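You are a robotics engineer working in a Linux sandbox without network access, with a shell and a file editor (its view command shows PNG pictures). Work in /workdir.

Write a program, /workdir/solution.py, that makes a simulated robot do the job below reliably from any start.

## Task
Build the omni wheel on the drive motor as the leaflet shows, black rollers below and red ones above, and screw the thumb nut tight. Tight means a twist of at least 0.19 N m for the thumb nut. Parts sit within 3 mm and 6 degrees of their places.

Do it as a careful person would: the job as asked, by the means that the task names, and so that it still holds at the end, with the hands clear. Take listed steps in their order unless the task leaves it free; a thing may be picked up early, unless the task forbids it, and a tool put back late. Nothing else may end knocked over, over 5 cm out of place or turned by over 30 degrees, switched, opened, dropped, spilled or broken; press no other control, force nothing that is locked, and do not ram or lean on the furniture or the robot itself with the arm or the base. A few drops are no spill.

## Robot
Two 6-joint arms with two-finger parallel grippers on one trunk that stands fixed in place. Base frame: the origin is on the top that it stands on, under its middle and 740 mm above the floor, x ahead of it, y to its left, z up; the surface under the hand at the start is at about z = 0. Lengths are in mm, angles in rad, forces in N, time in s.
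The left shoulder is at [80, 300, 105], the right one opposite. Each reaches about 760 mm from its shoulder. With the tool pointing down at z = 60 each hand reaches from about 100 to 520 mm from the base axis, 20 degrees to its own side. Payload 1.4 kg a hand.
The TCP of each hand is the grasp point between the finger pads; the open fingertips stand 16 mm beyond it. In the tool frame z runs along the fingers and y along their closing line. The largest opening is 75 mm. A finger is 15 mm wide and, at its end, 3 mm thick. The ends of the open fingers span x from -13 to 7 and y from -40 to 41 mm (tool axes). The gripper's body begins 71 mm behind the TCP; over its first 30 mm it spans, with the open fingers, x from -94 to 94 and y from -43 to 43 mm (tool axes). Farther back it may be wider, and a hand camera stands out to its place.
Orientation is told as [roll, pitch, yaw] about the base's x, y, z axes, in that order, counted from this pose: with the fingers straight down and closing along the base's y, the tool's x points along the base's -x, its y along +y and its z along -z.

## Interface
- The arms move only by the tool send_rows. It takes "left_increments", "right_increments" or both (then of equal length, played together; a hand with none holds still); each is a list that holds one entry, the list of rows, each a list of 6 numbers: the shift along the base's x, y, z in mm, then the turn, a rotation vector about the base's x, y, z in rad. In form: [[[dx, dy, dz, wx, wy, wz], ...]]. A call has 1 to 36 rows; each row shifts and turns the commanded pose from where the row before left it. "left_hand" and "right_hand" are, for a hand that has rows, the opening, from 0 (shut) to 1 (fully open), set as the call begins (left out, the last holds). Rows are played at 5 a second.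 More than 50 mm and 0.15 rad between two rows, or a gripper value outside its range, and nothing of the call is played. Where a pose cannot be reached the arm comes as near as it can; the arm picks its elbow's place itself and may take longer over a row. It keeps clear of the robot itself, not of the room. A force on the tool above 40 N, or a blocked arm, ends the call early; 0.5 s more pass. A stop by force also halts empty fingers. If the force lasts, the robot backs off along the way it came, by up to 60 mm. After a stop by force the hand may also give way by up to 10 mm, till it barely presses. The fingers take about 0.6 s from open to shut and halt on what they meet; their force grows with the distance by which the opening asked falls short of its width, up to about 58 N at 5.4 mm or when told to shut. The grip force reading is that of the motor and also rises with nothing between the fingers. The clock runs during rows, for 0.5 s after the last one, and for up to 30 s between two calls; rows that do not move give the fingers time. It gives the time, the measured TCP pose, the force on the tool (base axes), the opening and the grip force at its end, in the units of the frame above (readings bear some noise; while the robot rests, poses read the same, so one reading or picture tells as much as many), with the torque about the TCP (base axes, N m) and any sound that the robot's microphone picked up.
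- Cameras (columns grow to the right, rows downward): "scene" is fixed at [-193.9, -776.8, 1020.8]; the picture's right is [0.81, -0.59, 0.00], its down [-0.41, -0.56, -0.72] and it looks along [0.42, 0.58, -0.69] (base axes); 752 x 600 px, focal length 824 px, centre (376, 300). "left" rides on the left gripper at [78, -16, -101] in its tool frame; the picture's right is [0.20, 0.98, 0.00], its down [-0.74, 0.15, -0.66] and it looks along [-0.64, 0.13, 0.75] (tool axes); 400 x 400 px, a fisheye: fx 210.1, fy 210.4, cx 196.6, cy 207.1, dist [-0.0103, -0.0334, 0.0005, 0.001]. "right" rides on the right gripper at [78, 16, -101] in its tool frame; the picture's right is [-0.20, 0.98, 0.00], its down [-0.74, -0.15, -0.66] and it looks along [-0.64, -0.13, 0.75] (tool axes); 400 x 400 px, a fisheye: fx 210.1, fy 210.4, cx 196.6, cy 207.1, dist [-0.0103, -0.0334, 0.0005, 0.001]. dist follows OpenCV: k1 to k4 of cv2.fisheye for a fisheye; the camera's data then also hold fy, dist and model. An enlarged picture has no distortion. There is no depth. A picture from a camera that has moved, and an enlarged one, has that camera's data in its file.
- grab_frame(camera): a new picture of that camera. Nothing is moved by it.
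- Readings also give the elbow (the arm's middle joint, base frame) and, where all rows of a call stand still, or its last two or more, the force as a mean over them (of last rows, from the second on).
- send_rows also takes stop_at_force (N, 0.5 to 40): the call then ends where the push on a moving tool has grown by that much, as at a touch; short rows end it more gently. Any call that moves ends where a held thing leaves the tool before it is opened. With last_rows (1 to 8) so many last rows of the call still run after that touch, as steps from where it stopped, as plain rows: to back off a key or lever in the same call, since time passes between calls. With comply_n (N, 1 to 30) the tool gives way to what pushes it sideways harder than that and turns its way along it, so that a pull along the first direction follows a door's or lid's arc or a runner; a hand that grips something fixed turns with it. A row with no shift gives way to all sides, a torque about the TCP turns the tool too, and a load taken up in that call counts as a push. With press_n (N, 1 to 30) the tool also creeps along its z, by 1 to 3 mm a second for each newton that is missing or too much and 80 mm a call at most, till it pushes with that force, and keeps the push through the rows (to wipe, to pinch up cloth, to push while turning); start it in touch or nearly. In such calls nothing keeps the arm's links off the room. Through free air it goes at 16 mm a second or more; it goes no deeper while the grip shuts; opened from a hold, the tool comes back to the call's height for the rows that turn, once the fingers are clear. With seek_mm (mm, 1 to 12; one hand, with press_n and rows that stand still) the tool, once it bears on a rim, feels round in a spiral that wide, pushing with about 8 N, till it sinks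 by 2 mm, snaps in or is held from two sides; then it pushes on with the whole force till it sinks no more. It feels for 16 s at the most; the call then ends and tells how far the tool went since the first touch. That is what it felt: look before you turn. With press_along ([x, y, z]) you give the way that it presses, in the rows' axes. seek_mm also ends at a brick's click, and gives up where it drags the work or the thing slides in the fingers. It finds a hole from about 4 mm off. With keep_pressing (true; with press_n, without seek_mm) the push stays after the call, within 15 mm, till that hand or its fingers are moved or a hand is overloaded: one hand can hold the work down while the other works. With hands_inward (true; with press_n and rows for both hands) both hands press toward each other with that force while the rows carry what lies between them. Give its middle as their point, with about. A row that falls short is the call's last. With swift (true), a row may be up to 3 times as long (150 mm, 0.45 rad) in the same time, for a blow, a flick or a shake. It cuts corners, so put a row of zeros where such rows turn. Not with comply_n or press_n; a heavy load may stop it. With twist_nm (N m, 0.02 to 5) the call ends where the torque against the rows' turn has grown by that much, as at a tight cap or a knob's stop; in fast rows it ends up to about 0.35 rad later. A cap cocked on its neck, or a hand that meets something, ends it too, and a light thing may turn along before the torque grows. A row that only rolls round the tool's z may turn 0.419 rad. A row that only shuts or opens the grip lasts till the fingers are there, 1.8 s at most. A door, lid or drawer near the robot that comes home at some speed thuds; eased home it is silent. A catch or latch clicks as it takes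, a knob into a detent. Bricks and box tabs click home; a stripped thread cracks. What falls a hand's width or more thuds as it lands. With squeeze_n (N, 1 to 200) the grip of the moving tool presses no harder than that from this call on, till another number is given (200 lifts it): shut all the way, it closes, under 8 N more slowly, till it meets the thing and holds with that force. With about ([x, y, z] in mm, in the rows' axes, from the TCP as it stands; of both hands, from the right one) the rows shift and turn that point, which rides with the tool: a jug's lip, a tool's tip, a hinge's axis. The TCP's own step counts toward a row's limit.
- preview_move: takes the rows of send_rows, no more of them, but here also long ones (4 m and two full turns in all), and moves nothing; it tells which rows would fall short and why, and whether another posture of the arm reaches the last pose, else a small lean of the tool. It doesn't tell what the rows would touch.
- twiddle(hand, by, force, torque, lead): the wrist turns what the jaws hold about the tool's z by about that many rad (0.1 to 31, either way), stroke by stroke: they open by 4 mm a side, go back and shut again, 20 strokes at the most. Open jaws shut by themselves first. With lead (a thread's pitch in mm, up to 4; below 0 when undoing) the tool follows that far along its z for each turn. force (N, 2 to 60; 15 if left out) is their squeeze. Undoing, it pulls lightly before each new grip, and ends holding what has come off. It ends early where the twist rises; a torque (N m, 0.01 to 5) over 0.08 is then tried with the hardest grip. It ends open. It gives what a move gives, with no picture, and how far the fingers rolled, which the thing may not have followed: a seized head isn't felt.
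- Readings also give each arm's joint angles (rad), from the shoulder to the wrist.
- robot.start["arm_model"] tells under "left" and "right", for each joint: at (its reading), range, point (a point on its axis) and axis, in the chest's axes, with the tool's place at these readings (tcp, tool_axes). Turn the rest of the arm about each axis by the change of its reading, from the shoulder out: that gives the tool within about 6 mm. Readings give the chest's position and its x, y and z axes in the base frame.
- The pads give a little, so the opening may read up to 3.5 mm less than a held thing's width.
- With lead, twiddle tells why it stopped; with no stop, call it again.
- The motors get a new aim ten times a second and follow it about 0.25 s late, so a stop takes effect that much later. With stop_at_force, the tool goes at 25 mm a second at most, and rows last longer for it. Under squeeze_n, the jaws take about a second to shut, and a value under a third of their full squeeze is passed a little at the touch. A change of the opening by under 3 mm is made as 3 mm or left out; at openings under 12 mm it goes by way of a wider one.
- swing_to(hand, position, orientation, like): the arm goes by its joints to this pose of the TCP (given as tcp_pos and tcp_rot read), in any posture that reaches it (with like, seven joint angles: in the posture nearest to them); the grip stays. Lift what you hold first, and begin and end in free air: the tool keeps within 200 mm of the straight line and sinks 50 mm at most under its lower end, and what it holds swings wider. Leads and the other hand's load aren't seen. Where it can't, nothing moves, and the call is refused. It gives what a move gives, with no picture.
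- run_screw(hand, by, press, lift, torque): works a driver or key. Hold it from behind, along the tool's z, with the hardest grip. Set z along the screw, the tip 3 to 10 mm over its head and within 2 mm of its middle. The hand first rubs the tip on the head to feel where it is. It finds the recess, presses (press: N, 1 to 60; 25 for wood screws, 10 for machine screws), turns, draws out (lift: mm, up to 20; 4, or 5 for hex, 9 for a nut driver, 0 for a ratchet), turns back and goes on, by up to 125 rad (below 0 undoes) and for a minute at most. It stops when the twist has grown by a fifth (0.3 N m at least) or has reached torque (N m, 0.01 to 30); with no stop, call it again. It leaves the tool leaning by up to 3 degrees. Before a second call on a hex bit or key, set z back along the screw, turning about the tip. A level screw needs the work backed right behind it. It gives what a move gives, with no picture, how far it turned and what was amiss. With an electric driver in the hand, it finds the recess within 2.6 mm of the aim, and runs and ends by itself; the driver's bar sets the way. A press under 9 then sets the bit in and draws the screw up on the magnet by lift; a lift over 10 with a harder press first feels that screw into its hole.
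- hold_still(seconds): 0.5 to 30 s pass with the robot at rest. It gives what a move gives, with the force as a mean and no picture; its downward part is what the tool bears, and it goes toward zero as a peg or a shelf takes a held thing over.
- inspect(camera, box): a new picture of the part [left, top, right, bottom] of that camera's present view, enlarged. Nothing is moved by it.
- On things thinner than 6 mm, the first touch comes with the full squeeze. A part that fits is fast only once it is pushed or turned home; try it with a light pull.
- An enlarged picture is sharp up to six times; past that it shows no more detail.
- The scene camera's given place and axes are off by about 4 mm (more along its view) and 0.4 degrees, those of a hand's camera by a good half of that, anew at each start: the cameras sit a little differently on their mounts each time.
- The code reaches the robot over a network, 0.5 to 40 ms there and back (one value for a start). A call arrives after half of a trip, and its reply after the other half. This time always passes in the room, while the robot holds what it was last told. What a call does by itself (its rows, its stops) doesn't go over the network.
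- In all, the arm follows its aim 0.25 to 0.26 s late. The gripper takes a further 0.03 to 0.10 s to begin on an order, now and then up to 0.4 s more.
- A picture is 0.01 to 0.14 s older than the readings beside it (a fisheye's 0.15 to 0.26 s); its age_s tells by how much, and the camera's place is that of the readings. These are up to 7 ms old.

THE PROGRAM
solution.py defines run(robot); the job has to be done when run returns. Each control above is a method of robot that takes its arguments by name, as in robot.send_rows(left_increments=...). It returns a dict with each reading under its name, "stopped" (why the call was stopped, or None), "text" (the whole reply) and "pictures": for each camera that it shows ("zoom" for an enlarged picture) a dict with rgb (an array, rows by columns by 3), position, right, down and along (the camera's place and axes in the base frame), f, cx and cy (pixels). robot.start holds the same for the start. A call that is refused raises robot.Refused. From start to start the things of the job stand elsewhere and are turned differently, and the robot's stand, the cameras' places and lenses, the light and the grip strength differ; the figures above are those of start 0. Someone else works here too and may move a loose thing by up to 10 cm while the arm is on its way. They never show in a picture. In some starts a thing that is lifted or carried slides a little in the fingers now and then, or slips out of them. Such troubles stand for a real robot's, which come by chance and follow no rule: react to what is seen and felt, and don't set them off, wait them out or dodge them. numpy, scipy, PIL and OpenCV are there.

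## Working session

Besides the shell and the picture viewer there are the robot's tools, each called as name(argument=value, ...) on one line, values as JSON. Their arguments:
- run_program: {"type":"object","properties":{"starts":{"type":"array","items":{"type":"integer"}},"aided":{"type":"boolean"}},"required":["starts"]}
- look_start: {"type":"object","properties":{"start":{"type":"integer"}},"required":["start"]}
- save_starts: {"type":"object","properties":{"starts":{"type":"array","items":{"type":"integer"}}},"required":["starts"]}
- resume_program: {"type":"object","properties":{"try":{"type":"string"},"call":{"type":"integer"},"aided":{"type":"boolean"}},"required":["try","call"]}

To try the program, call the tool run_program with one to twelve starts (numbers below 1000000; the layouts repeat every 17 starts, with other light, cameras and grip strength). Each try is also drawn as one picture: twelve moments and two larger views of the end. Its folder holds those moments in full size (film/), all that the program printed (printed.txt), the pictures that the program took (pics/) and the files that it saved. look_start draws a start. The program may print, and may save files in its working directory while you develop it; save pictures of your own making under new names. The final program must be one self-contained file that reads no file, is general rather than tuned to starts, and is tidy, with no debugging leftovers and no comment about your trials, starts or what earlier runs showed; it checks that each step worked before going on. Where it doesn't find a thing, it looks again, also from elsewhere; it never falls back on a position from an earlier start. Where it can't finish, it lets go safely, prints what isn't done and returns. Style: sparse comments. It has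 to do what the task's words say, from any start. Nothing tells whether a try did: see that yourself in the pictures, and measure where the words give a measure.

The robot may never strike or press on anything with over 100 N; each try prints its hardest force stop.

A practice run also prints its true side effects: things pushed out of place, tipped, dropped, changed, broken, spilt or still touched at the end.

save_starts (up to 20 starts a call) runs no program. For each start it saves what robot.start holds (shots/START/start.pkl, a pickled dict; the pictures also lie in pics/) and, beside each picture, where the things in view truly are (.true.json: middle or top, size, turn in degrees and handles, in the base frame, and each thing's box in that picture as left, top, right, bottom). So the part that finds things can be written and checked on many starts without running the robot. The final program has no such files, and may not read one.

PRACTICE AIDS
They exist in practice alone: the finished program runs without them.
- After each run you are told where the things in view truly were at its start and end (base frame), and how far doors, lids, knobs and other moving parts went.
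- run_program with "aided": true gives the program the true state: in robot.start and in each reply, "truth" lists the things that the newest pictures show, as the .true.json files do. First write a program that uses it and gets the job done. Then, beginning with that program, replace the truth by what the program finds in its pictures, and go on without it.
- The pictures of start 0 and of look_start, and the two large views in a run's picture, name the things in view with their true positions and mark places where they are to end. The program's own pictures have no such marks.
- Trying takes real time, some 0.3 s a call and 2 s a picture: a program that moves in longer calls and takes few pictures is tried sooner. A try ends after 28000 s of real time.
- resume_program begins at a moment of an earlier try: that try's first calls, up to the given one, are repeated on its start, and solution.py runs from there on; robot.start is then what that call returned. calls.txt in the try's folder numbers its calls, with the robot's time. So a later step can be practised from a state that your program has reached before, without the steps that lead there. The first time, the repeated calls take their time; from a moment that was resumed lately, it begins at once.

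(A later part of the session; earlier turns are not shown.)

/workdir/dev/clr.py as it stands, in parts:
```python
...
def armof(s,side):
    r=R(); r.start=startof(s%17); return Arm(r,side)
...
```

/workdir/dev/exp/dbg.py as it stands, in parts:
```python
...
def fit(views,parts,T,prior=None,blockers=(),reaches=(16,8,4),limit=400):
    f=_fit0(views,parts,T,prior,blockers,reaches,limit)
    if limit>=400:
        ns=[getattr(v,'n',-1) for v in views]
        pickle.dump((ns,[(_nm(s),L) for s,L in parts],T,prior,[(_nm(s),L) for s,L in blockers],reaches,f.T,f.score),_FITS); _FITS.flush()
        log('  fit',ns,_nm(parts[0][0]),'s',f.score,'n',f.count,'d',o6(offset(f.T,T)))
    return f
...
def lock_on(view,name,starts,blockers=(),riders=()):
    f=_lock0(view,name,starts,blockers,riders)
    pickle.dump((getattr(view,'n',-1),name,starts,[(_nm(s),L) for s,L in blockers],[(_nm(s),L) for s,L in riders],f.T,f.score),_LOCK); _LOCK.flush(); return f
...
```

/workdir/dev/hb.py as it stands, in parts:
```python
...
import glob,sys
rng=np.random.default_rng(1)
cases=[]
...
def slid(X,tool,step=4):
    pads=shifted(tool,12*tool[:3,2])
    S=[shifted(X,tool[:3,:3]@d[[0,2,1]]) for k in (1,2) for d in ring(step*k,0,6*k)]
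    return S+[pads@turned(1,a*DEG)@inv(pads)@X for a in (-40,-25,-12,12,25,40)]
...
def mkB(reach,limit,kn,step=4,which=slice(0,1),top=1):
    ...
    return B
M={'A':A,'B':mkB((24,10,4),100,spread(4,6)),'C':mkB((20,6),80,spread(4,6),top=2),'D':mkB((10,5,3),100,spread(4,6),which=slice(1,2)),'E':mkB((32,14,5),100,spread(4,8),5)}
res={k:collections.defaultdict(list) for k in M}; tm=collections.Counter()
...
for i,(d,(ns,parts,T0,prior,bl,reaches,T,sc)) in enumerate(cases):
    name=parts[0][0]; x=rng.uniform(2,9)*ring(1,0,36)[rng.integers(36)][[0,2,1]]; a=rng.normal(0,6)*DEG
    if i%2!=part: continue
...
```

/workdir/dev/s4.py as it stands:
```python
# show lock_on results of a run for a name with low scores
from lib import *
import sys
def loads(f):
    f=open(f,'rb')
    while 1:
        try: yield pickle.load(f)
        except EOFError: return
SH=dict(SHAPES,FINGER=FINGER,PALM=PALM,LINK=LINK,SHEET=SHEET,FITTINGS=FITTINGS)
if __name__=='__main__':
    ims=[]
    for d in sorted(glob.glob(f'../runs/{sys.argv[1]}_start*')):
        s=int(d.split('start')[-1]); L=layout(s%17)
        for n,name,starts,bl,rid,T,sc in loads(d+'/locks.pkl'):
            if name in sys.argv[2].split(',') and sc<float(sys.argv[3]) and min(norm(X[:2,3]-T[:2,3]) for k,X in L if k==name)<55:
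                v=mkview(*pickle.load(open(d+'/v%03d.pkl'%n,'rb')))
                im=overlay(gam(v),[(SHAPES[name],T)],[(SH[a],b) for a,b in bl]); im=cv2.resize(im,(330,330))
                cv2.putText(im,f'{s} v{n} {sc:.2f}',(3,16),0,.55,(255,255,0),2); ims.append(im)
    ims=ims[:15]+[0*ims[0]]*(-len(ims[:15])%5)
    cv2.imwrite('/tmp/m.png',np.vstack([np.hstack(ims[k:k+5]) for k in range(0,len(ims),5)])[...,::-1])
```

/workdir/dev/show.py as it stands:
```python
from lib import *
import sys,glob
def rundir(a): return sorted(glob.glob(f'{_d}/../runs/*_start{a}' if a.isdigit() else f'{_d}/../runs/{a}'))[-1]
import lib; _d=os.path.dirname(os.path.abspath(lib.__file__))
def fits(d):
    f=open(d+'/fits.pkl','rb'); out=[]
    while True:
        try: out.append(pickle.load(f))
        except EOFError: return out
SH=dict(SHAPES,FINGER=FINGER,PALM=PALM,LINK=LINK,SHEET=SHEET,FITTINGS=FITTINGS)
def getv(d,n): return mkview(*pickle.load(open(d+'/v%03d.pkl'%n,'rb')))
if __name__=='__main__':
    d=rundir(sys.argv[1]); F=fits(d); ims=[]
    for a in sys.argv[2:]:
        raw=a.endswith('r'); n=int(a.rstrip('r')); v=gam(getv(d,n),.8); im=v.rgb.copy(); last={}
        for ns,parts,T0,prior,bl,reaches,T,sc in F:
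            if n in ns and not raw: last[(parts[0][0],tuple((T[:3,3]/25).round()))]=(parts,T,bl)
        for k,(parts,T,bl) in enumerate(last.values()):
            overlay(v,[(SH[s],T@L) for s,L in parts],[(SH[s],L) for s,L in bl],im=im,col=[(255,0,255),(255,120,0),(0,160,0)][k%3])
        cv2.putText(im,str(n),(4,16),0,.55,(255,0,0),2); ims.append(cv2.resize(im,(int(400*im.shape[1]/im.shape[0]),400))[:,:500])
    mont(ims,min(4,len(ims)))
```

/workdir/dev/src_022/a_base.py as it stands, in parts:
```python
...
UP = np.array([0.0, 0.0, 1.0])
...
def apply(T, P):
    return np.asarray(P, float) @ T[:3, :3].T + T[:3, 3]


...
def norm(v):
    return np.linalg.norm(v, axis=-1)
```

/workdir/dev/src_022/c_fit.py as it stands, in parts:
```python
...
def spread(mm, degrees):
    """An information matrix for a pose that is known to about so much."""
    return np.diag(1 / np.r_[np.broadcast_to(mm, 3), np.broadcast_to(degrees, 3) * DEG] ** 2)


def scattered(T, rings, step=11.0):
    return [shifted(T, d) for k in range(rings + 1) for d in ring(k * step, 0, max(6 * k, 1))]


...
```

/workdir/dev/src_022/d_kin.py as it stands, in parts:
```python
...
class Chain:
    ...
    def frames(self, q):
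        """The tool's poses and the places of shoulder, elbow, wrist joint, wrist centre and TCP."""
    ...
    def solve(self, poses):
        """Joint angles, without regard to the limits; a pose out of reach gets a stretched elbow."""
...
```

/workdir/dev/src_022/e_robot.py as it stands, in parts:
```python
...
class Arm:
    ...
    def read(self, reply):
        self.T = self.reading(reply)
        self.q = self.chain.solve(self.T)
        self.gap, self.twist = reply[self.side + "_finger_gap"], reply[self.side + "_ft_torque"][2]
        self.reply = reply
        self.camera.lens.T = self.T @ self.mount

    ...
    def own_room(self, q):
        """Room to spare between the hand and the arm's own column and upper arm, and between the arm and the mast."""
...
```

```bash
cd /workdir/dev; cat > ob2.py <<'E'
from clr import *
import glob
arm=armof(0,'right')
def parts(q):
    T,joints=arm.chain.frames(np.array([q])); hand=apply(T[0],[[-44,0,z] for z in (-40,-70,-100,-130,-166)]); foot=arm.chain.foot; out=[]
    for a,b in ((foot,foot+105*UP),(joints[0,0],joints[0,1])):
        d=hand-a; t=np.clip(d@(b-a)/((b-a)@(b-a)),0,1); r=norm(d-t[:,None]*(b-a)); out+=[r.round()]
    return out
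D=[('B',[-27,-637,2525,1277,1308,-1943]),('B',[253,-656,2524,1251,1476,-1606]),('B',[114,-576,2518,1275,1400,-1756]),('B',[-37,-622,2516,1294,1305,-1930]),('?',[430,-433,2512,1302,2047,1699]),
  ('ok',[424,-439,2567,1202,2049,1713]),('ok',[420,-405,2560,1250,2050,1719]),('ok',[403,-566,2586,856,1512,-889]),('ok',[863,-306,2575,241,1583,23]),('ok',[865,-385,2539,890,1757,776]),('ok',[428,-480,2447,1382,2052,1723]),('ok',[-334,-436,2521,854,914,-1158]),('ok',[281,-578,2418,1317,1480,-1570])]
D=[(t,np.array(q)/1e3) for t,q in D]
for f in glob.glob('../runs/*/pv.pkl'):
    for r,lean,roll,T,t in pickle.load(open(f,'rb')):
        q=arm.chain.solve(T)
        bad='no clear' in t or 'row 2: the arm would meet' in t
        if arm.own_room(q[None])[0]>-25 and r<=180: D.append(('pv B '+t.split('short by')[1][:8] if bad else 'pv ok',q))
for t,q in sorted(D,key=lambda x:parts(x[1])[0][1]): print('%-14s'%t,q,arm.own_room(q[None]).round(),*parts(q))
E
python3 ob2.py
```

```text
pv B  6.0 mm   [-0.56 -0.9   2.76  1.05  1.43  1.21] [-20.] [111. 104.  98. 100. 113.] [101.  85.  78.  82. 100.]
B              [-0.03 -0.64  2.52  1.28  1.31 -1.94] [5.] [115. 116. 125. 140. 164.] [ 96.  97. 108. 124. 145.]
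B              [ 0.11 -0.58  2.52  1.27  1.4  -1.76] [1.] [113. 116. 126. 142. 166.] [ 94.  97. 108. 125. 147.]
B              [-0.04 -0.62  2.52  1.29  1.3  -1.93] [7.] [113. 116. 126. 141. 165.] [ 95.  97. 108. 125. 146.]
pv B  79.0 mm  [-0.62 -1.06  2.88  0.88  1.28  1.19] [-8.] [130. 116. 103.  94.  95.] [122. 100.  83.  75.  81.]
B              [ 0.25 -0.66  2.52  1.25  1.48 -1.61] [7.] [116. 118. 127. 142. 165.] [ 96.  98. 109. 126. 147.]
ok             [ 0.42 -0.41  2.56  1.25  2.05  1.72] [-9.] [120. 120. 126. 138. 159.] [105. 102. 108. 120. 139.]
pv B  66.0 mm  [-0.37 -0.58  2.63  1.09  1.57  1.38] [2.] [120. 120. 122. 130. 148.] [108. 101. 102. 112. 131.]
?              [ 0.43 -0.43  2.51  1.3   2.05  1.7 ] [-7.] [123. 124. 132. 146. 168.] [106. 106. 114. 128. 146.]
ok             [ 0.42 -0.44  2.57  1.2   2.05  1.71] [-0.] [127. 126. 130. 140. 160.] [112. 107. 111. 122. 140.]
ok             [ 0.43 -0.48  2.45  1.38  2.05  1.72] [-2.] [124. 129. 140. 156. 180.] [107. 111. 123. 137. 156.]
pv B  34.0 mm  [-0.41 -0.74  2.73  0.91  1.47  1.35] [10.] [139. 131. 125. 125. 134.] [127. 112. 105. 106. 118.]
ok             [ 0.28 -0.58  2.42  1.32  1.48 -1.57] [13.] [126. 133. 146. 163. 189.] [106. 114. 129. 146. 166.]
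pv ok          [-0.25 -0.18  2.45  1.21  1.65  1.51] [2.] [133. 143. 154. 169. 192.] [120. 124. 134. 148. 166.]
pv ok          [-0.19 -0.14  2.47  1.16  1.64  0.69] [-21.] [134. 144. 154. 167. 188.] [126. 126. 134. 147. 164.]
pv ok          [-0.45 -0.88  2.86  0.68  1.35  1.35] [16.] [159. 145. 130. 120. 116.] [148. 127. 111. 101. 100.]
pv ok          [-0.29 -0.43  2.56  1.01  1.57  1.45] [31.] [148. 148. 150. 157. 172.] [135. 129. 130. 138. 153.]
pv ok          [-0.22 -0.42  2.56  1.    1.57  0.65] [-17.] [152. 152. 153. 160. 174.] [138. 132. 133. 141. 155.]
pv ok          [-0.32 -0.58  2.67  0.8   1.49  1.43] [39.] [168. 160. 153. 152. 157.] [154. 141. 133. 133. 140.]
pv ok          [-0.24 -0.58  2.64  0.83  1.51  0.64] [-15.] [170. 162. 157. 156. 164.] [154. 142. 137. 138. 147.]
ok             [ 0.4  -0.57  2.59  0.86  1.51 -0.89] [16.] [178. 170. 166. 167. 175.] [160. 150. 146. 149. 158.]
pv ok          [-0.21 -0.06  2.34  1.2   1.64  1.55] [32.] [162. 172. 183. 197. 219.] [148. 152. 163. 174. 188.]
pv ok          [-0.27 -0.74  2.76  0.61  1.44  0.64] [-11.] [187. 172. 159. 151. 148.] [170. 153. 139. 132. 131.]
pv ok          [-0.16 -0.03  2.37  1.14  1.63  0.72] [8.] [163. 173. 184. 196. 216.] [153. 155. 164. 174. 187.]
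ok             [ 0.86 -0.39  2.54  0.89  1.76  0.78] [0.] [179. 176. 174. 177. 187.] [164. 156. 154. 158. 167.]
pv ok          [-0.24 -0.3   2.48  0.96  1.57  1.5 ] [61.] [177. 177. 178. 184. 197.] [162. 158. 159. 165. 176.]
pv ok          [-0.19 -0.28  2.47  0.95  1.57  0.69] [4.] [181. 181. 182. 188. 200.] [166. 161. 162. 169. 179.]
pv ok          [0.   0.03 2.33 1.12 1.57 0.  ] [-20.] [175. 185. 195. 207. 226.] [165. 168. 175. 184. 196.]
ok             [-0.33 -0.44  2.52  0.85  0.91 -1.16] [38.] [202. 192. 187. 187. 193.] [183. 174. 169. 169. 174.]
pv ok          [-0.2  -0.43  2.57  0.75  1.52  0.68] [6.] [199. 192. 186. 184. 189.] [183. 172. 166. 165. 171.]
pv B  26.0 mm  [ 0.   -0.23  2.43  0.94  1.57  0.  ] [-23.] [194. 194. 195. 200. 212.] [178. 174. 175. 180. 189.]
pv ok          [-0.19  0.05  2.23  1.2   1.63  1.57] [62.] [191. 201. 212. 226. 246.] [176. 182. 190. 199. 209.]
pv ok          [-0.14  0.09  2.25  1.15  1.62  0.74] [33.] [193. 203. 213. 226. 245.] [181. 185. 192. 200. 209.]
pv B  34.0 mm  [ 0.   -0.38  2.52  0.74  1.57  0.  ] [-20.] [212. 204. 198. 197. 201.] [194. 184. 179. 178. 182.]
pv ok          [-0.16 -0.15  2.38  0.92  1.57  0.71] [29.] [211. 211. 212. 217. 228.] [195. 191. 192. 196. 202.]
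pv ok          [0.   0.14 2.21 1.14 1.57 0.  ] [5.] [205. 215. 225. 237. 255.] [193. 197. 203. 210. 217.]
pv ok          [ 0.   -0.1   2.33  0.91  1.57  0.  ] [6.] [224. 224. 225. 229. 240.] [208. 204. 205. 208. 211.]
pv ok          [-0.13  0.19  2.13  1.17  1.61  0.75] [55.] [222. 233. 243. 255. 273.] [209. 213. 218. 223. 228.]
pv ok          [0.   0.25 2.08 1.16 1.57 0.  ] [29.] [235. 245. 255. 267. 284.] [222. 225. 228. 232. 235.]
ok             [ 0.86 -0.31  2.58  0.24  1.58  0.02] [45.] [285. 267. 251. 238. 225.] [266. 247. 231. 218. 206.]
```

```bash
cd /workdir/dev; python3 - <<'E'
s=open('hb.py').read()
s=s.replace("M={'A':A,'B':mkB((24,10,4),100,spread(4,6)),'C':mkB((20,6),80,spread(4,6),top=2),'D':mkB((10,5,3),100,spread(4,6),which=slice(1,2)),'E':mkB((32,14,5),100,spread(4,8),5)}",
'''def mkF(r0,extra):
    def F_(views,parts,X,bl,tool,name):
        best=fit(views,parts,X,(X,spread(2,3)),bl,r0)
        if best.score<0.7:
            r=lock_on(views[0],name,[X]+slid(X,tool)+(scattered(X,2,5) if extra else []),bl)
            g=fit(views,parts,r.T,(r.T,spread(2,3)),bl,r0)
            if g.merit>best.merit+.03: best=g
        return best
    return F_
M={'B':mkB((24,10,4),100,spread(4,6)),'F':mkF((10,5,3),0),'G':mkF((16,8,4),0),'H':mkF((16,8,4),1)}''')
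s=s.replace("rng.uniform(2,9)","rng.uniform(2,11)").replace("rng.normal(0,6)","rng.normal(0,10)").replace("default_rng(1)","default_rng(2)")
open('hb.py','w').write(s)
E
export OMP_NUM_THREADS=1 OPENBLAS_NUM_THREADS=1; (timeout 570 python3 hb.py 0 > /tmp/h0 2>&1 & timeout 570 python3 hb.py 1 > /tmp/h1 2>&1; wait); cat /tmp/h0 /tmp/h1
```

```text
B 0.44s {'white': '22/23 bad>.45:0', 'black': '21/23 bad>.45:2', 'red': '20/23 bad>.45:3', 'yellow': '22/23 bad>.45:0'}
F 0.74s {'white': '23/23 bad>.45:0', 'black': '21/23 bad>.45:2', 'red': '20/23 bad>.45:2', 'yellow': '23/23 bad>.45:0'}
G 0.67s {'white': '23/23 bad>.45:0', 'black': '21/23 bad>.45:2', 'red': '20/23 bad>.45:2', 'yellow': '23/23 bad>.45:0'}
H 1.08s {'white': '23/23 bad>.45:0', 'black': '21/23 bad>.45:2', 'red': '20/23 bad>.45:3', 'yellow': '23/23 bad>.45:0'}
B 0.43s {'black': '21/23 bad>.45:1', 'blue': '23/23 bad>.45:0', 'red': '20/23 bad>.45:2', 'nut': '15/23 bad>.45:4'}
F 0.75s {'black': '21/23 bad>.45:2', 'blue': '23/23 bad>.45:0', 'red': '20/23 bad>.45:2', 'nut': '18/23 bad>.45:2'}
G 0.73s {'black': '21/23 bad>.45:2', 'blue': '23/23 bad>.45:0', 'red': '20/23 bad>.45:2', 'nut': '18/23 bad>.45:2'}
H 1.17s {'black': '21/23 bad>.45:2', 'blue': '23/23 bad>.45:0', 'red': '21/23 bad>.45:1', 'nut': '18/23 bad>.45:2'}
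```

```bash
cd /workdir/dev; wc -l src/*.py; cat build.py; cat sub.py
```

```text
   85 src/a_base.py
  202 src/b_shapes.py
  320 src/c_fit.py
   62 src/d_kin.py
  231 src/e_robot.py
  149 src/f_plan.py
  179 src/g_survey.py
  430 src/h_work.py
   43 src/z_main.py
 1701 total
"""build.py            final program (debug lines stripped)
build.py dbg [extra]  with exp/dbg.py logging (and extra files at the end)"""
import glob,sys,os,re
d=os.path.dirname(os.path.abspath(__file__))
src=''.join(open(f).read() for f in sorted(glob.glob(d+'/src/[a-z]_*.py')))
if len(sys.argv)==1: src=re.sub(r'(?m)^ *log\(.*\n','',src)
else: src+=''.join(open(f).read() for f in [d+'/exp/dbg.py']+sys.argv[2:])
open(d+'/../solution.py','w').write(src.rstrip()+'\n')
def sub(f,a,b):
    f=f if '/' in f else __import__('glob').glob('/workdir/dev/src/'+f+'_*.py')[0]
    s=open(f).read(); assert s.count(a)==1,(f,s.count(a),a); open(f,'w').write(s.replace(a,b))
```

```bash
cd /workdir/dev; cat src/h_work.py src/z_main.py
```

```text
# ---------------------------------------------------------------- handling the parts

ANCHOR = pose([0, 0, 110])
OPENING = {"white": (54, 44), "blue": (54, 44), "yellow": (54, 44), "black": (41, 36), "red": (41, 36), "nut": (54, 47)}
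WIDTH = {"white": 34, "blue": 34, "yellow": 34, "black": 26, "red": 26, "nut": 35}
SQUEEZE = {"black": 22, "red": 22, "nut": 22}
TIGHT = 0.42  # N m at the wrist, of which up to 0.19 is the arm's own friction
ON_SHAFT = spread([0.3, 0.3, 3], 0.5)

Plan = collections.namedtuple("Plan", "cost arm thing seat tool turn", defaults=[None] * 5)


class Work(Bench):
    """Takes parts and fits them, watching through the hand's camera.

    self.seen is the motor's pose as that camera sees it, so it shares the errors of the hand's readings.
    """

    def __init__(self, robot):
        super().__init__(robot)
        self.seen = np.eye(4)
        self.failures = 0
        self.tight = False
        self.rng = np.random.default_rng(0)

    def top_plate(self):
        return [t for t in self.wheel if t.name in PLATES or t.name == "motor"][-1]

    def free_seats(self, name):
        if name not in ROLLERS:
            return [pose(UP * (PLATES[name][0] if name in PLATES else NUT_SEAT))]
        plate = self.top_plate()
        places = [plate.T @ L for L in seats(plate.name)]
        return [L for L in places if all(norm(t.place - L[:3, 3]) > 20 for t in self.fitted(name))]

    def hold_at_seat(self, arm, name, seat, tool, room, bound=np.inf):
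        if name == "nut":
            return best_sweep(arm, self.motor, tool, room, OPENING[name][1])[:2]
        rise = 10 if name in ROLLERS else 132 - seat[2, 3]
        return best_hold(arm, self.motor @ seat, tool, grips(name)[1], room, OPENING[name][1], (0, rise), bound)

    def options(self, name):
        """Arms and holds, the cheapest first; after a failure their order is shaken up."""
        return sorted(((c + (arm is not self.arm) + self.rng.uniform(0, 2 * self.failures), arm, tool)
                       for c, tool in grips(name)[0] for arm in self.arms), key=lambda option: option[0])

    def choose(self, name, seat):
        """The best arm, part and hold for bringing a part to a seat, or with no seat just for taking it."""
        sources = [(t, self.room(self.group(t))) for t in self.named(name)]
        room, best = self.room(self.wheel), Plan(np.inf)
        for cost, arm, tool in self.options(name):
            if seat is not None and cost < best.cost:
                more, turn = self.hold_at_seat(arm, name, seat, tool, room, best.cost - cost)
                cost += np.inf if turn is None else more
            for thing, around in sources if cost < best.cost else []:
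                more, turn = best_hold(arm, thing.T, tool, grips(name)[1], around, OPENING[name][0], (0, 20), best.cost - cost)
                if turn is not None:
                    best = Plan(cost + more, arm, thing, seat, tool, turn)
        return best

    def see(self, name, T, known):
        """A close look at one part; one that is held may have swung round between the fingers."""
        arm = self.arm
        view = arm.camera.zoom(outline(name, T), 8)
        blockers = arm.parts() + (self.wheel_parts(self.seen) if norm((T - self.seen)[:2, 3]) < 65 else [])
        found = fit([view], [(SHAPES[name], np.eye(4))], T, (T, known), blockers)
        if found.score < 0.45:
            pads = shifted(arm.T, 12 * arm.T[:3, 2])
            swung = [shifted(pads @ turned(1, a * DEG) @ inv(pads) @ T, -drop * UP)
                     for a in (-40, -25, -12, 12, 25, 40) for drop in (0, 5) if arm.load]
            found = lock_on(view, name, scattered(T, 2, 5) + swung, blockers)
        if found.merit < 0.4:
            raise Setback("the " + name + " is out of sight")
        return alike(name, found.T, T)

    def spot(self, name, T, riders=()):
        found = find_near(self.arm.camera.whole(), name, T, self.arm.with_load(), riders)
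        log('spot', name, found.score, found.count, o6(offset(found.T, T)))
        if found.merit < (0.6 if name in (*ROLLERS, "nut") else 0.5):
            raise Setback("the " + name + " is not where it was")
        return found.T

    def check_place(self, name, now, before):
        """Calls for a new plan if a thing is far from where the present one has it."""
        if norm(now[:2, 3] - before[:2, 3]) > 25 + 10 * self.failures or abs(yaw_of(now @ inv(before))) > 15 * DEG:
            raise Moved("the " + name + " lies elsewhere")

    def grasp(self, name, X, tool, heights):
        """Brings the open hand down to its hold on a part, looking at each height, and shuts it."""
        arm = self.arm
        for height in heights:
            error = offset(shifted(X @ tool, height * UP), arm.T)
            log('pick', height, o6(error))
            if not height and norm(error[:2]) < 1.5 and abs(error[2]) < 2 and norm(error[3:]) < 3 * DEG:
                break
            if norm(error[:3]) > 7 or norm(error[3:]) > 3 * DEG:
                arm.glide(nudged(arm.T, error))
            else:
                arm.trim(arm.T[:3, 3], error[:3])
            X = self.see(name, X, spread(4, 2))
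        if norm(offset(X @ tool, arm.T)[:3]) > 5:
            raise Setback("the hand does not get to the " + name)
        arm.grip(0, 7, squeeze_n=SQUEEZE.get(name, 200))
        log('gap', arm.gap, arm.reply[arm.side + '_grasp_force'])
        if abs(arm.gap - WIDTH[name]) > 5:
            raise Setback("the " + name + " is not gripped")
        arm.load = Thing(name, inv(arm.T) @ X)

    def take(self, plan):
        arm, thing, name = self.arm, plan.thing, plan.thing.name
        self.travel(arm.eased(shifted(thing.T @ plan.turn @ plan.tool, 55 * UP)), OPENING[name][0])
        (base, *riders), before = self.group(thing), thing.T
        Y = self.spot(base.name, base.T, [(t.shape, inv(base.T) @ t.T) for t in riders])
        change = (Y if riders else alike(name, Y, before)) @ inv(base.T)
        X = change @ before
        for t in (base, *riders):
            t.T = upright(X[:3, 3] * [1, 1, 0], yaw_of(change)) @ pose(before[:3, 3] * [-1, -1, 0]) @ t.T
        self.check_place(name, X, before)
        self.grasp(name, self.see(name, X @ plan.turn, spread(8, 5)), plan.tool, (20, 0, 0, 0, 0, 0))
        self.things.remove(thing)
        arm.glide(shifted(arm.T, 40 * UP))
        arm.load.T = inv(arm.T) @ self.see(name, arm.held(), spread(4, 5))
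        log('held', o6(offset(inv(arm.load.T), plan.tool)), arm.gap)

    def set_down(self):
        """Lays the held part on a bare spot of the table, as near to its middle as may be."""
        arm, name, view = self.arm, self.arm.load.name, self.scene.whole()
        size = norm(arm.load.shape.points[:, :2]).max() + 20
        parts = cKDTree(np.concatenate([apply(T, shape.skin(8)) for shape, T in self.parts()]))
        spots = np.array(list(itertools.product(range(120, 481, 30), range(-300, 301, 30), [14 * (name in ROLLERS)])))
        bare = view.shows(spots[:, None] + np.r_[ring(size, 0, 12), ring(size / 2, 0, 6)], "green").mean(1)
        costs = norm(spots - [250, 0, 0]) + 1000 * (1 - bare) + self.rng.uniform(0, 60, len(spots))
        turns_, room = [(0.0, turned(2, a * DEG)) for a in range(0, 360, 15)], self.room([])
        for spot in spots[np.argsort(costs)]:
            if parts.query(spot)[0] > size:
                lying = pose(spot, turn_between(arm.held()[:3, 2], UP) @ arm.held()[:3, :3])
                turn = best_hold(arm, lying, inv(arm.load.T), turns_, room, OPENING[name][1], (0, 20), 8)[1]
                if turn is not None:
                    break
        else:
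            raise Setback("there is no room to lay the " + name + " down")
        T = lying @ turn @ inv(arm.load.T)
        self.travel(arm.eased(shifted(T, 45 * UP)))
        arm.glide(shifted(T, -5 * UP), 6)
        arm.grip(OPENING[name][1], 4)
        arm.load = None
        self.things.append(Thing(name, lying @ turn))
        arm.glide(shifted(arm.T, 55 * UP), 10)

    def find_wheel(self):
        self.motor_lost, before = True, self.motor
        self.seen = self.spot("motor", before, self.wheel_parts(np.eye(4))[1:])
        self.motor_lost, self.motor = False, upright((self.seen @ ANCHOR)[:3, 3] * [1, 1, 0], yaw_of(self.seen))
        self.check_place("motor", self.motor, before)

    def refit_wheel(self, views, known, without=None):
        A = self.seen @ ANCHOR
        blockers = self.arm.with_load() + ([(without.shape, self.seen @ without.T)] if without else [])
        found = fit(views, self.wheel_parts(inv(ANCHOR), without), A, (A, known), blockers)
        self.seen = found.T @ inv(ANCHOR)
        if found.score < 0.4:
            self.find_wheel()

    def sight(self, known=spread(3, 1.2)):
        """Sees the held part and the wheel together."""
        arm, load, X, top = self.arm, self.arm.load, self.arm.held(), self.top_plate()
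        wide = apply(self.seen, ring(45, 60, 8) if top.name == "motor" else ring(60, top.place[2] + 6, 12))
        views = [arm.camera.zoom(outline(load.name, X), 8), arm.camera.zoom(np.r_[wide, [X[:3, 3]]], 6)]
        blockers = arm.parts() + self.wheel_parts(self.seen)
        found = fit(views, [(CLOSE_UPS[load.name], np.eye(4))], X, (X, spread(2, 3)), blockers, (10, 5, 3))
        now = alike(load.name, found.T, X) if found.score > 0.45 else self.see(load.name, X, spread(5, 8))
        load.T = inv(arm.T) @ now
        if norm(offset(now, X)[3:]) > 12 * DEG:
            raise Moved("the " + load.name + " has turned in the fingers")
        self.refit_wheel(views, known)
        if top.name != "motor":
            P = self.seen @ top.T
            P = fit(views, [(top.shape, np.eye(4))], P, (P, spread(1, [0.5, 0.5, 2])),
                    arm.with_load() + self.wheel_parts(self.seen, top), (6, 3)).T
            self.turn_plate(top, yaw_of(inv(self.seen) @ P))
            self.seen = P @ inv(top.T)

    def turn_plate(self, plate, yaw):
        """Notes a plate's play on the shaft; its rollers turn with it."""
        turn = turned(2, np.clip(wrap(yaw, np.pi / 2), -0.07, 0.07) - yaw_of(plate.T))
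        for t in self.wheel:
            if t is plate or ROLLERS.get(t.name) == plate.name:
                t.T = turn @ t.T

    def line_up(self, base, seat, height, tolerance):
        """Brings the held part over a seat (in the frame of a fitted part) so that the shoulder would lower it there."""
        arm = self.arm
        for tries in range(10):
            X, goal = arm.held(), self.seen @ base.T @ seat
            above = turn_between(self.seen[:3, 2], UP) @ (X[:3, 3] - goal[:3, 3])
            lowered = arm.chain.forward(arm.raised(arm.q, -above[2])) @ arm.load.T
            miss = -above - (lowered[:3, 3] - X[:3, 3])
            turn = rotvec(alike(arm.load.name, goal, lowered)[:3, :3] @ lowered[:3, :3].T)
            log('line', height, 'above', above[2], 'miss', miss[:2], 'turn', turn / DEG)
            coarse = abs(above[2] - height) > 9 or norm(miss[:2]) > 6 or norm(turn[:2]) > 3 * DEG
            if not coarse and max(norm(miss[:2]), abs(turn[2]) / (1.5 * DEG)) < tolerance * max(tries / 2.5, 1):
                return above[2]
            if coarse:
                q = arm.chain.solve(nudged(lowered, np.r_[miss, turn]) @ inv(arm.load.T))
                arm.follow([arm.raised(q, height)], 10)
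            else:
                arm.trim(X[:3, 3], [*miss[:2], (height - above[2]) * (abs(height - above[2]) > 3)], turn[2])
            self.sight()
        raise Setback("the " + arm.load.name + " does not get over its seat")

    def bring(self, seat):
        """Carries the part over its seat, clear above the shaft, and finds the wheel there."""
        arm = self.arm
        height = SHAFT_TOP + 38 - seat[2, 3] - arm.load.shape.points[:, 2].min() / 2
        self.travel(arm.raised(arm.chain.solve(self.motor @ seat @ inv(arm.load.T)), height))
        self.find_wheel()
        self.sight(spread(6, 3))

    def lies(self, base, seat):
        """Where the held part is, seen from its seat."""
        return inv(self.seen @ base.T @ seat) @ self.arm.held()

    def locate(self, part, known):
        """Sees the wheel, and where a part that is not held lies on it: at its place, or caught above it."""
        arm = self.arm
        views = [arm.camera.zoom(outline(part.name, self.seen @ part.T), 12),
                 arm.camera.zoom(apply(self.seen, np.r_[ring(62, 60, 12), ring(62, 130, 12)]), 6)]
        self.refit_wheel(views, spread(4, 1.5), part)
        X, blockers = self.seen @ part.T, arm.parts() + self.wheel_parts(self.seen, part)
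        found = fit(views, [(part.shape, np.eye(4))], X, (X, known), blockers)
        if found.score < 0.45:
            starts = [X @ upright(z * UP, a * DEG) for z in range(0, 140 - int(part.place[2]), 6) for a in (0, 22, 45, -22)]
            found = max(found, lock_on(views[1], part.name, starts, blockers), key=lambda f: f.merit)
        lies = inv(self.seen) @ alike(part.name, found.T, X)
        log('LIES', part.name, o6(offset(lies, part.T)), found.score, 'z', lies[2, 3], 'yaw', yaw_of(self.seen) / DEG)
        if found.score < 0.4:
            raise Setback("the " + part.name + " is not to be seen on the wheel")
        return lies

    def let_go(self, seat):
        """Opens, draws the hand up, and tells whether the part sits; one that does not is gripped again."""
        arm, load, held = self.arm, self.arm.load, self.arm.held()
        part, leeway = Thing(load.name, seat), 2 if load.name == "nut" else 1
        arm.grip(OPENING[part.name][1], 4)
        arm.load = None
        arm.glide(shifted(arm.T, 25 * UP), 8)
        for _ in range(2):
            lies = self.locate(part, spread(4, 5))
            error = offset(lies, seat)
            if norm(error[:3]) < 2.5 * leeway and norm(error[3:]) < 5 * DEG * leeway:
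                self.wheel.append(part)
                if part.name in PLATES:
                    self.turn_plate(part, yaw_of(lies))
                arm.glide(shifted(arm.T, 30 * UP))
                return True
        self.grasp(part.name, alike(part.name, self.seen @ lies, held), inv(load.T), (12, 0, 0))
        return False

    def fit_plate(self, seat, turn):
        """Lowers the plate on the square of the shaft, and rocks it where it catches."""
        arm, level, base = self.arm, seat[2, 3], self.top_plate()
        at = lambda z: pose((z - base.place[2]) * UP) @ turn
        self.bring(pose(140 * UP) @ turn)
        self.line_up(base, at(140), 13, 1.5)
        arm.sink(self.line_up(base, at(123), 10, 0.9) + min(123 - level, 8), 0.005)
        for tries in range(10):
            self.sight()
            left = self.lies(base, at(level))[2, 3]
            log('plate left', left, o6(offset(self.lies(base, at(level)), np.eye(4))), 'read', arm.T[2, 3], arm.reply[arm.side + '_wrist_force'])
            if (left < 1.5 or tries in (6, 9)) and self.let_go(upright(level * UP, yaw_of(base.T))):
                return
            if left + level < 121.5 and left > 9 and tries < 3:
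                arm.follow(arm.line(shifted(arm.T, -left * UP)), 5, extra=0.003)
            else:
                arm.rock(arm.held()[:3, 3], np.clip(left, 2, 6), 1.5, 3 * DEG)
        raise Setback("the " + arm.load.name + " plate does not go home")

    def fit_roller(self, place, turn):
        """Lowers the roller into its notches; where a pin catches, it lifts and aims a little aside."""
        arm, base = self.arm, self.top_plate()
        seat, caught = inv(base.T) @ place @ turn, []
        self.bring(place @ turn)
        self.line_up(base, seat, 42, 6)
        for _ in range(7):
            aim = min(np.arange(-3, 3.1, 0.25), key=lambda x: abs(x) + 3 * sum(max(1.2 - abs(x - c), 0) for c in caught))
            arm.sink(self.line_up(base, seat @ pose([aim, 0, 0]), 19.5, 0.6), 0.003)
            self.sight()
            lies = turn @ self.lies(base, seat)
            log('roller left', aim, o6(offset(lies @ inv(turn), np.eye(4))), 'read', arm.T[2, 3], arm.reply[arm.side + '_wrist_force'])
            if lies[2, 3] < 3 and self.let_go(base.T @ seat @ inv(turn)):
                return
            if lies[2, 3] > 9:
                caught.append((inv(turn) @ lies)[0, 3])
            arm.sink(lies[2, 3] - 20)
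            self.sight()
        raise Setback("the " + arm.load.name + " roller does not go in")

    def screw_path(self, X, tool, start, end, lift=0.0, step=0.13, bend=np.zeros((1, 6))):
        """Postures that turn the nut clockwise from pose X and down its thread, from one angle to another."""
        poses = [nudged(X, np.polyval(bend, a)) @ upright(-PITCH * a / (2 * np.pi) * UP, -a) @ tool
                 for a in np.linspace(start, end, int(abs(end - start) / step) + 2)]
        return [self.arm.raised(q, lift) for q in self.arm.chain.solve(np.array(poses))]

    def fit_nut(self, seat, turn):
        """Sets the nut on the shaft, aiming nearer or farther if it catches, and starts it on the thread."""
        arm, base, tip = self.arm, self.wheel[0], pose(141 * UP) @ turn
        self.bring(tip)
        away = -unit((inv(arm.load.T) @ arm.mount)[:3, 3] * [1, 1, 0])
        for aim, rocking in itertools.product((0, 2.5, -2.5, 0, 5, -5), (False, True)):
            if rocking:
                arm.rock(arm.held()[:3, 3], 4, 1.5, 0)
            else:
                arm.sink(self.line_up(base, tip @ pose(aim * away), 8, 0.6) + 5, 0.003)
            self.sight()
            log('nut left', self.lies(base, pose(THREAD_TOP * UP))[2, 3])
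            if self.lies(base, pose(THREAD_TOP * UP))[2, 3] < 2:
                arm.follow(self.screw_path(arm.held(), inv(arm.load.T), 0, 45 * DEG, -1.5)[1:], 30, 0)
                if self.let_go(pose(THREAD_TOP * UP)):
                    return
                break
        raise Setback("the nut does not go on the shaft")

    def rehearse(self, nut, tool, angle):
        """Goes back through the stroke above the nut; gives how the readings' error changes along it."""
        stops, sights = np.linspace(angle, 0, 3), []
        self.travel(self.screw_path(self.motor @ nut.T, tool, angle, angle, 50)[0], OPENING["nut"][0])
        self.find_wheel()
        for start, end in zip([angle, *stops], stops):
            self.arm.follow(self.screw_path(self.seen @ nut.T, tool, start, end, 24)[1:], 40)
            if start > end:
                self.find_wheel()
            nut.T = pose(self.locate(nut, ON_SHAFT)[2, 3] * UP)
            sights.append(self.seen @ pose(THREAD_TOP * UP))
        log('bend', *[o6(offset(S, sights[-1])) for S in sights[:2]])
        return np.polyfit(stops, [offset(S, sights[-1]) for S in sights], 2)

    def snug(self, path, a, end, step):
        """Turns the nut in short steps with the hardest grip, and opens: (the angle reached, whether it is tight)."""
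        arm, twists, tight = self.arm, [0.0], False
        arm.grip(0, 6, squeeze_n=200)
        while a < end and not tight:
            a, before = a + (0.05 if twists[-1] > 0.3 else step), a
            p, q = path(before, a)
            arm.play([q + arm.lag * np.clip((q - p) / 0.001, -1, 1)] * 2)
            twists.append(arm.twist)
            log('twist', a, arm.twist, (arm.q - q) * 1e3)
            tight = twists[-1] > TIGHT or min(twists[-4:]) > 0.8 * TIGHT
        arm.grip(OPENING["nut"][1], 4)
        return a, tight

    def tighten(self):
        """Screws the nut down stroke by stroke, with a light grip till it is nearly home."""
        (nut,), room, heights = self.fitted("nut"), self.room(self.wheel), []
        sweeps = [(best_sweep(arm, self.motor, tool, room, OPENING["nut"][1]), cost, arm, tool)
                  for cost, arm, tool in self.options("nut")]
        (_, turn, angle), _, arm, tool = min(sweeps, key=lambda s: s[0][0] + s[1])
        if turn is None:
            raise Setback("no hand can turn the nut")
        log('SWEEP', arm.side, angle / DEG, np.arccos(-tool[2, 2]) / DEG)
        self.use(arm)
        tool, per_turn = turn @ tool, round(2 * np.pi / angle)
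        bend = self.rehearse(nut, tool, angle)
        arm.follow(self.screw_path(self.seen @ nut.T, tool, 0, 0, 4)[1:], 8)
        while not self.tight:
            heights.append(self.locate(nut, ON_SHAFT)[2, 3])
            nut.T = pose(np.median(heights[-3:]) * UP)
            idle = sum(z < heights[-1] + 1 for z in heights) / per_turn
            if idle > 4 or len(heights) > 12 * per_turn:
                raise Setback("the nut does not go home")
            path = functools.partial(self.screw_path, self.seen @ nut.T, tool, bend=bend)
            log('stroke', heights[-1], idle, o6(offset(self.seen @ nut.T @ tool, arm.T)))
            arm.trim(arm.T[:3, 3], offset(self.seen @ nut.T @ tool, arm.T)[:3])
            if nut.place[2] > NUT_SEAT + 2.8 and idle < 2:
                arm.follow(path(0, angle, -1.5 * (nut.place[2] > THREAD_TOP - 1))[1:], 45, 0, wait=4, squeeze_n=15)
                arm.grip(OPENING["nut"][1], 4)
                reached, felt = angle, False
            else:
                reached, felt = self.snug(path, 0, angle - 0.05, 0.1)
            if felt:  # a finger that has caught on something feels the same, so try again at another angle
                other = reached - 0.7 if reached > 0.7 else min(reached + 0.5, angle - 0.35)
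                arm.follow(path(reached, other, 4) + path(other, other)[1:], 45)
                reached, felt = self.snug(path, other, other + 0.35, 0.05)
            self.tight = felt and nut.place[2] < NUT_SEAT + 3.5
            if not self.tight:
                arm.follow(path(reached, 0, 4), 45)

    def has_lost_load(self):
        arm = self.arm
        arm.grip(None, 2)
        return bool(arm.load) and arm.gap < WIDTH[arm.load.name] - 12

    def add(self, name):
        """Takes a part of this kind, unless a hand holds one, and fits it."""
        places = self.free_seats(name)
        self.use(max(self.arms, key=lambda arm: (bool(arm.load), arm is self.arm)))
        if not self.arm.load:
            plan = max((self.choose(name, seat) for seat in places), key=lambda p: p.cost)
            plan = plan if plan.arm else self.choose(name, None)
            if not plan.arm:
                raise Setback("no " + name + " part is in sight and in reach")
            log('PLAN', name, plan.cost, plan.arm.side, 'pitch', np.arccos(-plan.tool[2, 2]) / DEG, plan.tool[:3, 3], plan.seat is not None and plan.seat[:3, 3])
            self.use(plan.arm)
            self.take(plan)
            places.sort(key=lambda seat: seat is not plan.seat)
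        arm, room = self.arm, self.room(self.wheel)
        for seat in places:
            turn = self.hold_at_seat(arm, name, seat, inv(arm.load.T), room)[1]
            if turn is not None:
                break
        else:
            self.set_down()
            raise Moved("the " + name + " needs another hold")
        try:
            (self.fit_plate if name in PLATES else self.fit_roller if name in ROLLERS else self.fit_nut)(seat, turn)
        except Setback:
            if self.has_lost_load() and norm((arm.held() - self.motor @ seat)[:2, 3]) < 25:
                self.find_wheel()
                self.let_go(pose(THREAD_TOP * UP) if name == "nut" else seat)
            raise

    def back_off(self):
        """Notes whether the part is still held, and lifts the hand clear."""
        arm = self.arm
        if self.has_lost_load():
            arm.load = None
        if not arm.load:
            arm.grip(arm.gap + 10, 3)
        arm.glide(shifted(arm.T, 45 * UP), 10)


# ---------------------------------------------------------------- the job

def build(work, refused):
    """Does one step after another; after a setback it backs off, looks again and goes on."""
    trouble = None
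    for _ in range(60):
        try:
            if trouble:
                work.back_off()
            if not work.named("leaflet"):
                work.begin()
            if work.motor is None or trouble and not isinstance(trouble, Moved):
                work.survey()
            if work.arm.load and work.failures > 2:
                work.set_down()
            if not work.due():
                return work.tighten()
            work.add(work.due())
            trouble, work.failures = None, 0
        except (Setback, refused) as error:
            print("Setback:", str(error)[:120])
            trouble = error
            work.failures += 1
            if work.failures > 9:
                return


def run(robot):
    work = Work(robot)
    build(work, robot.Refused)
    for work.arm in sorted(work.arms, key=lambda arm: arm is not work.arm):
        for step in ([work.set_down] if work.arm.load else []) + [work.back_off, work.park]:
            try:
                step()
            except (Setback, robot.Refused) as error:
                print("Setback:", str(error)[:120])
    missing = [f"{count - len(work.fitted(name))} {name}" for name, count in STEPS.items() if len(work.fitted(name)) < count]
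    if work.tight:
        print("The wheel is built and the nut is tight.")
    else:
        print("Not done: the nut is not tight; parts not fitted:", ", ".join(missing) or "none")
```

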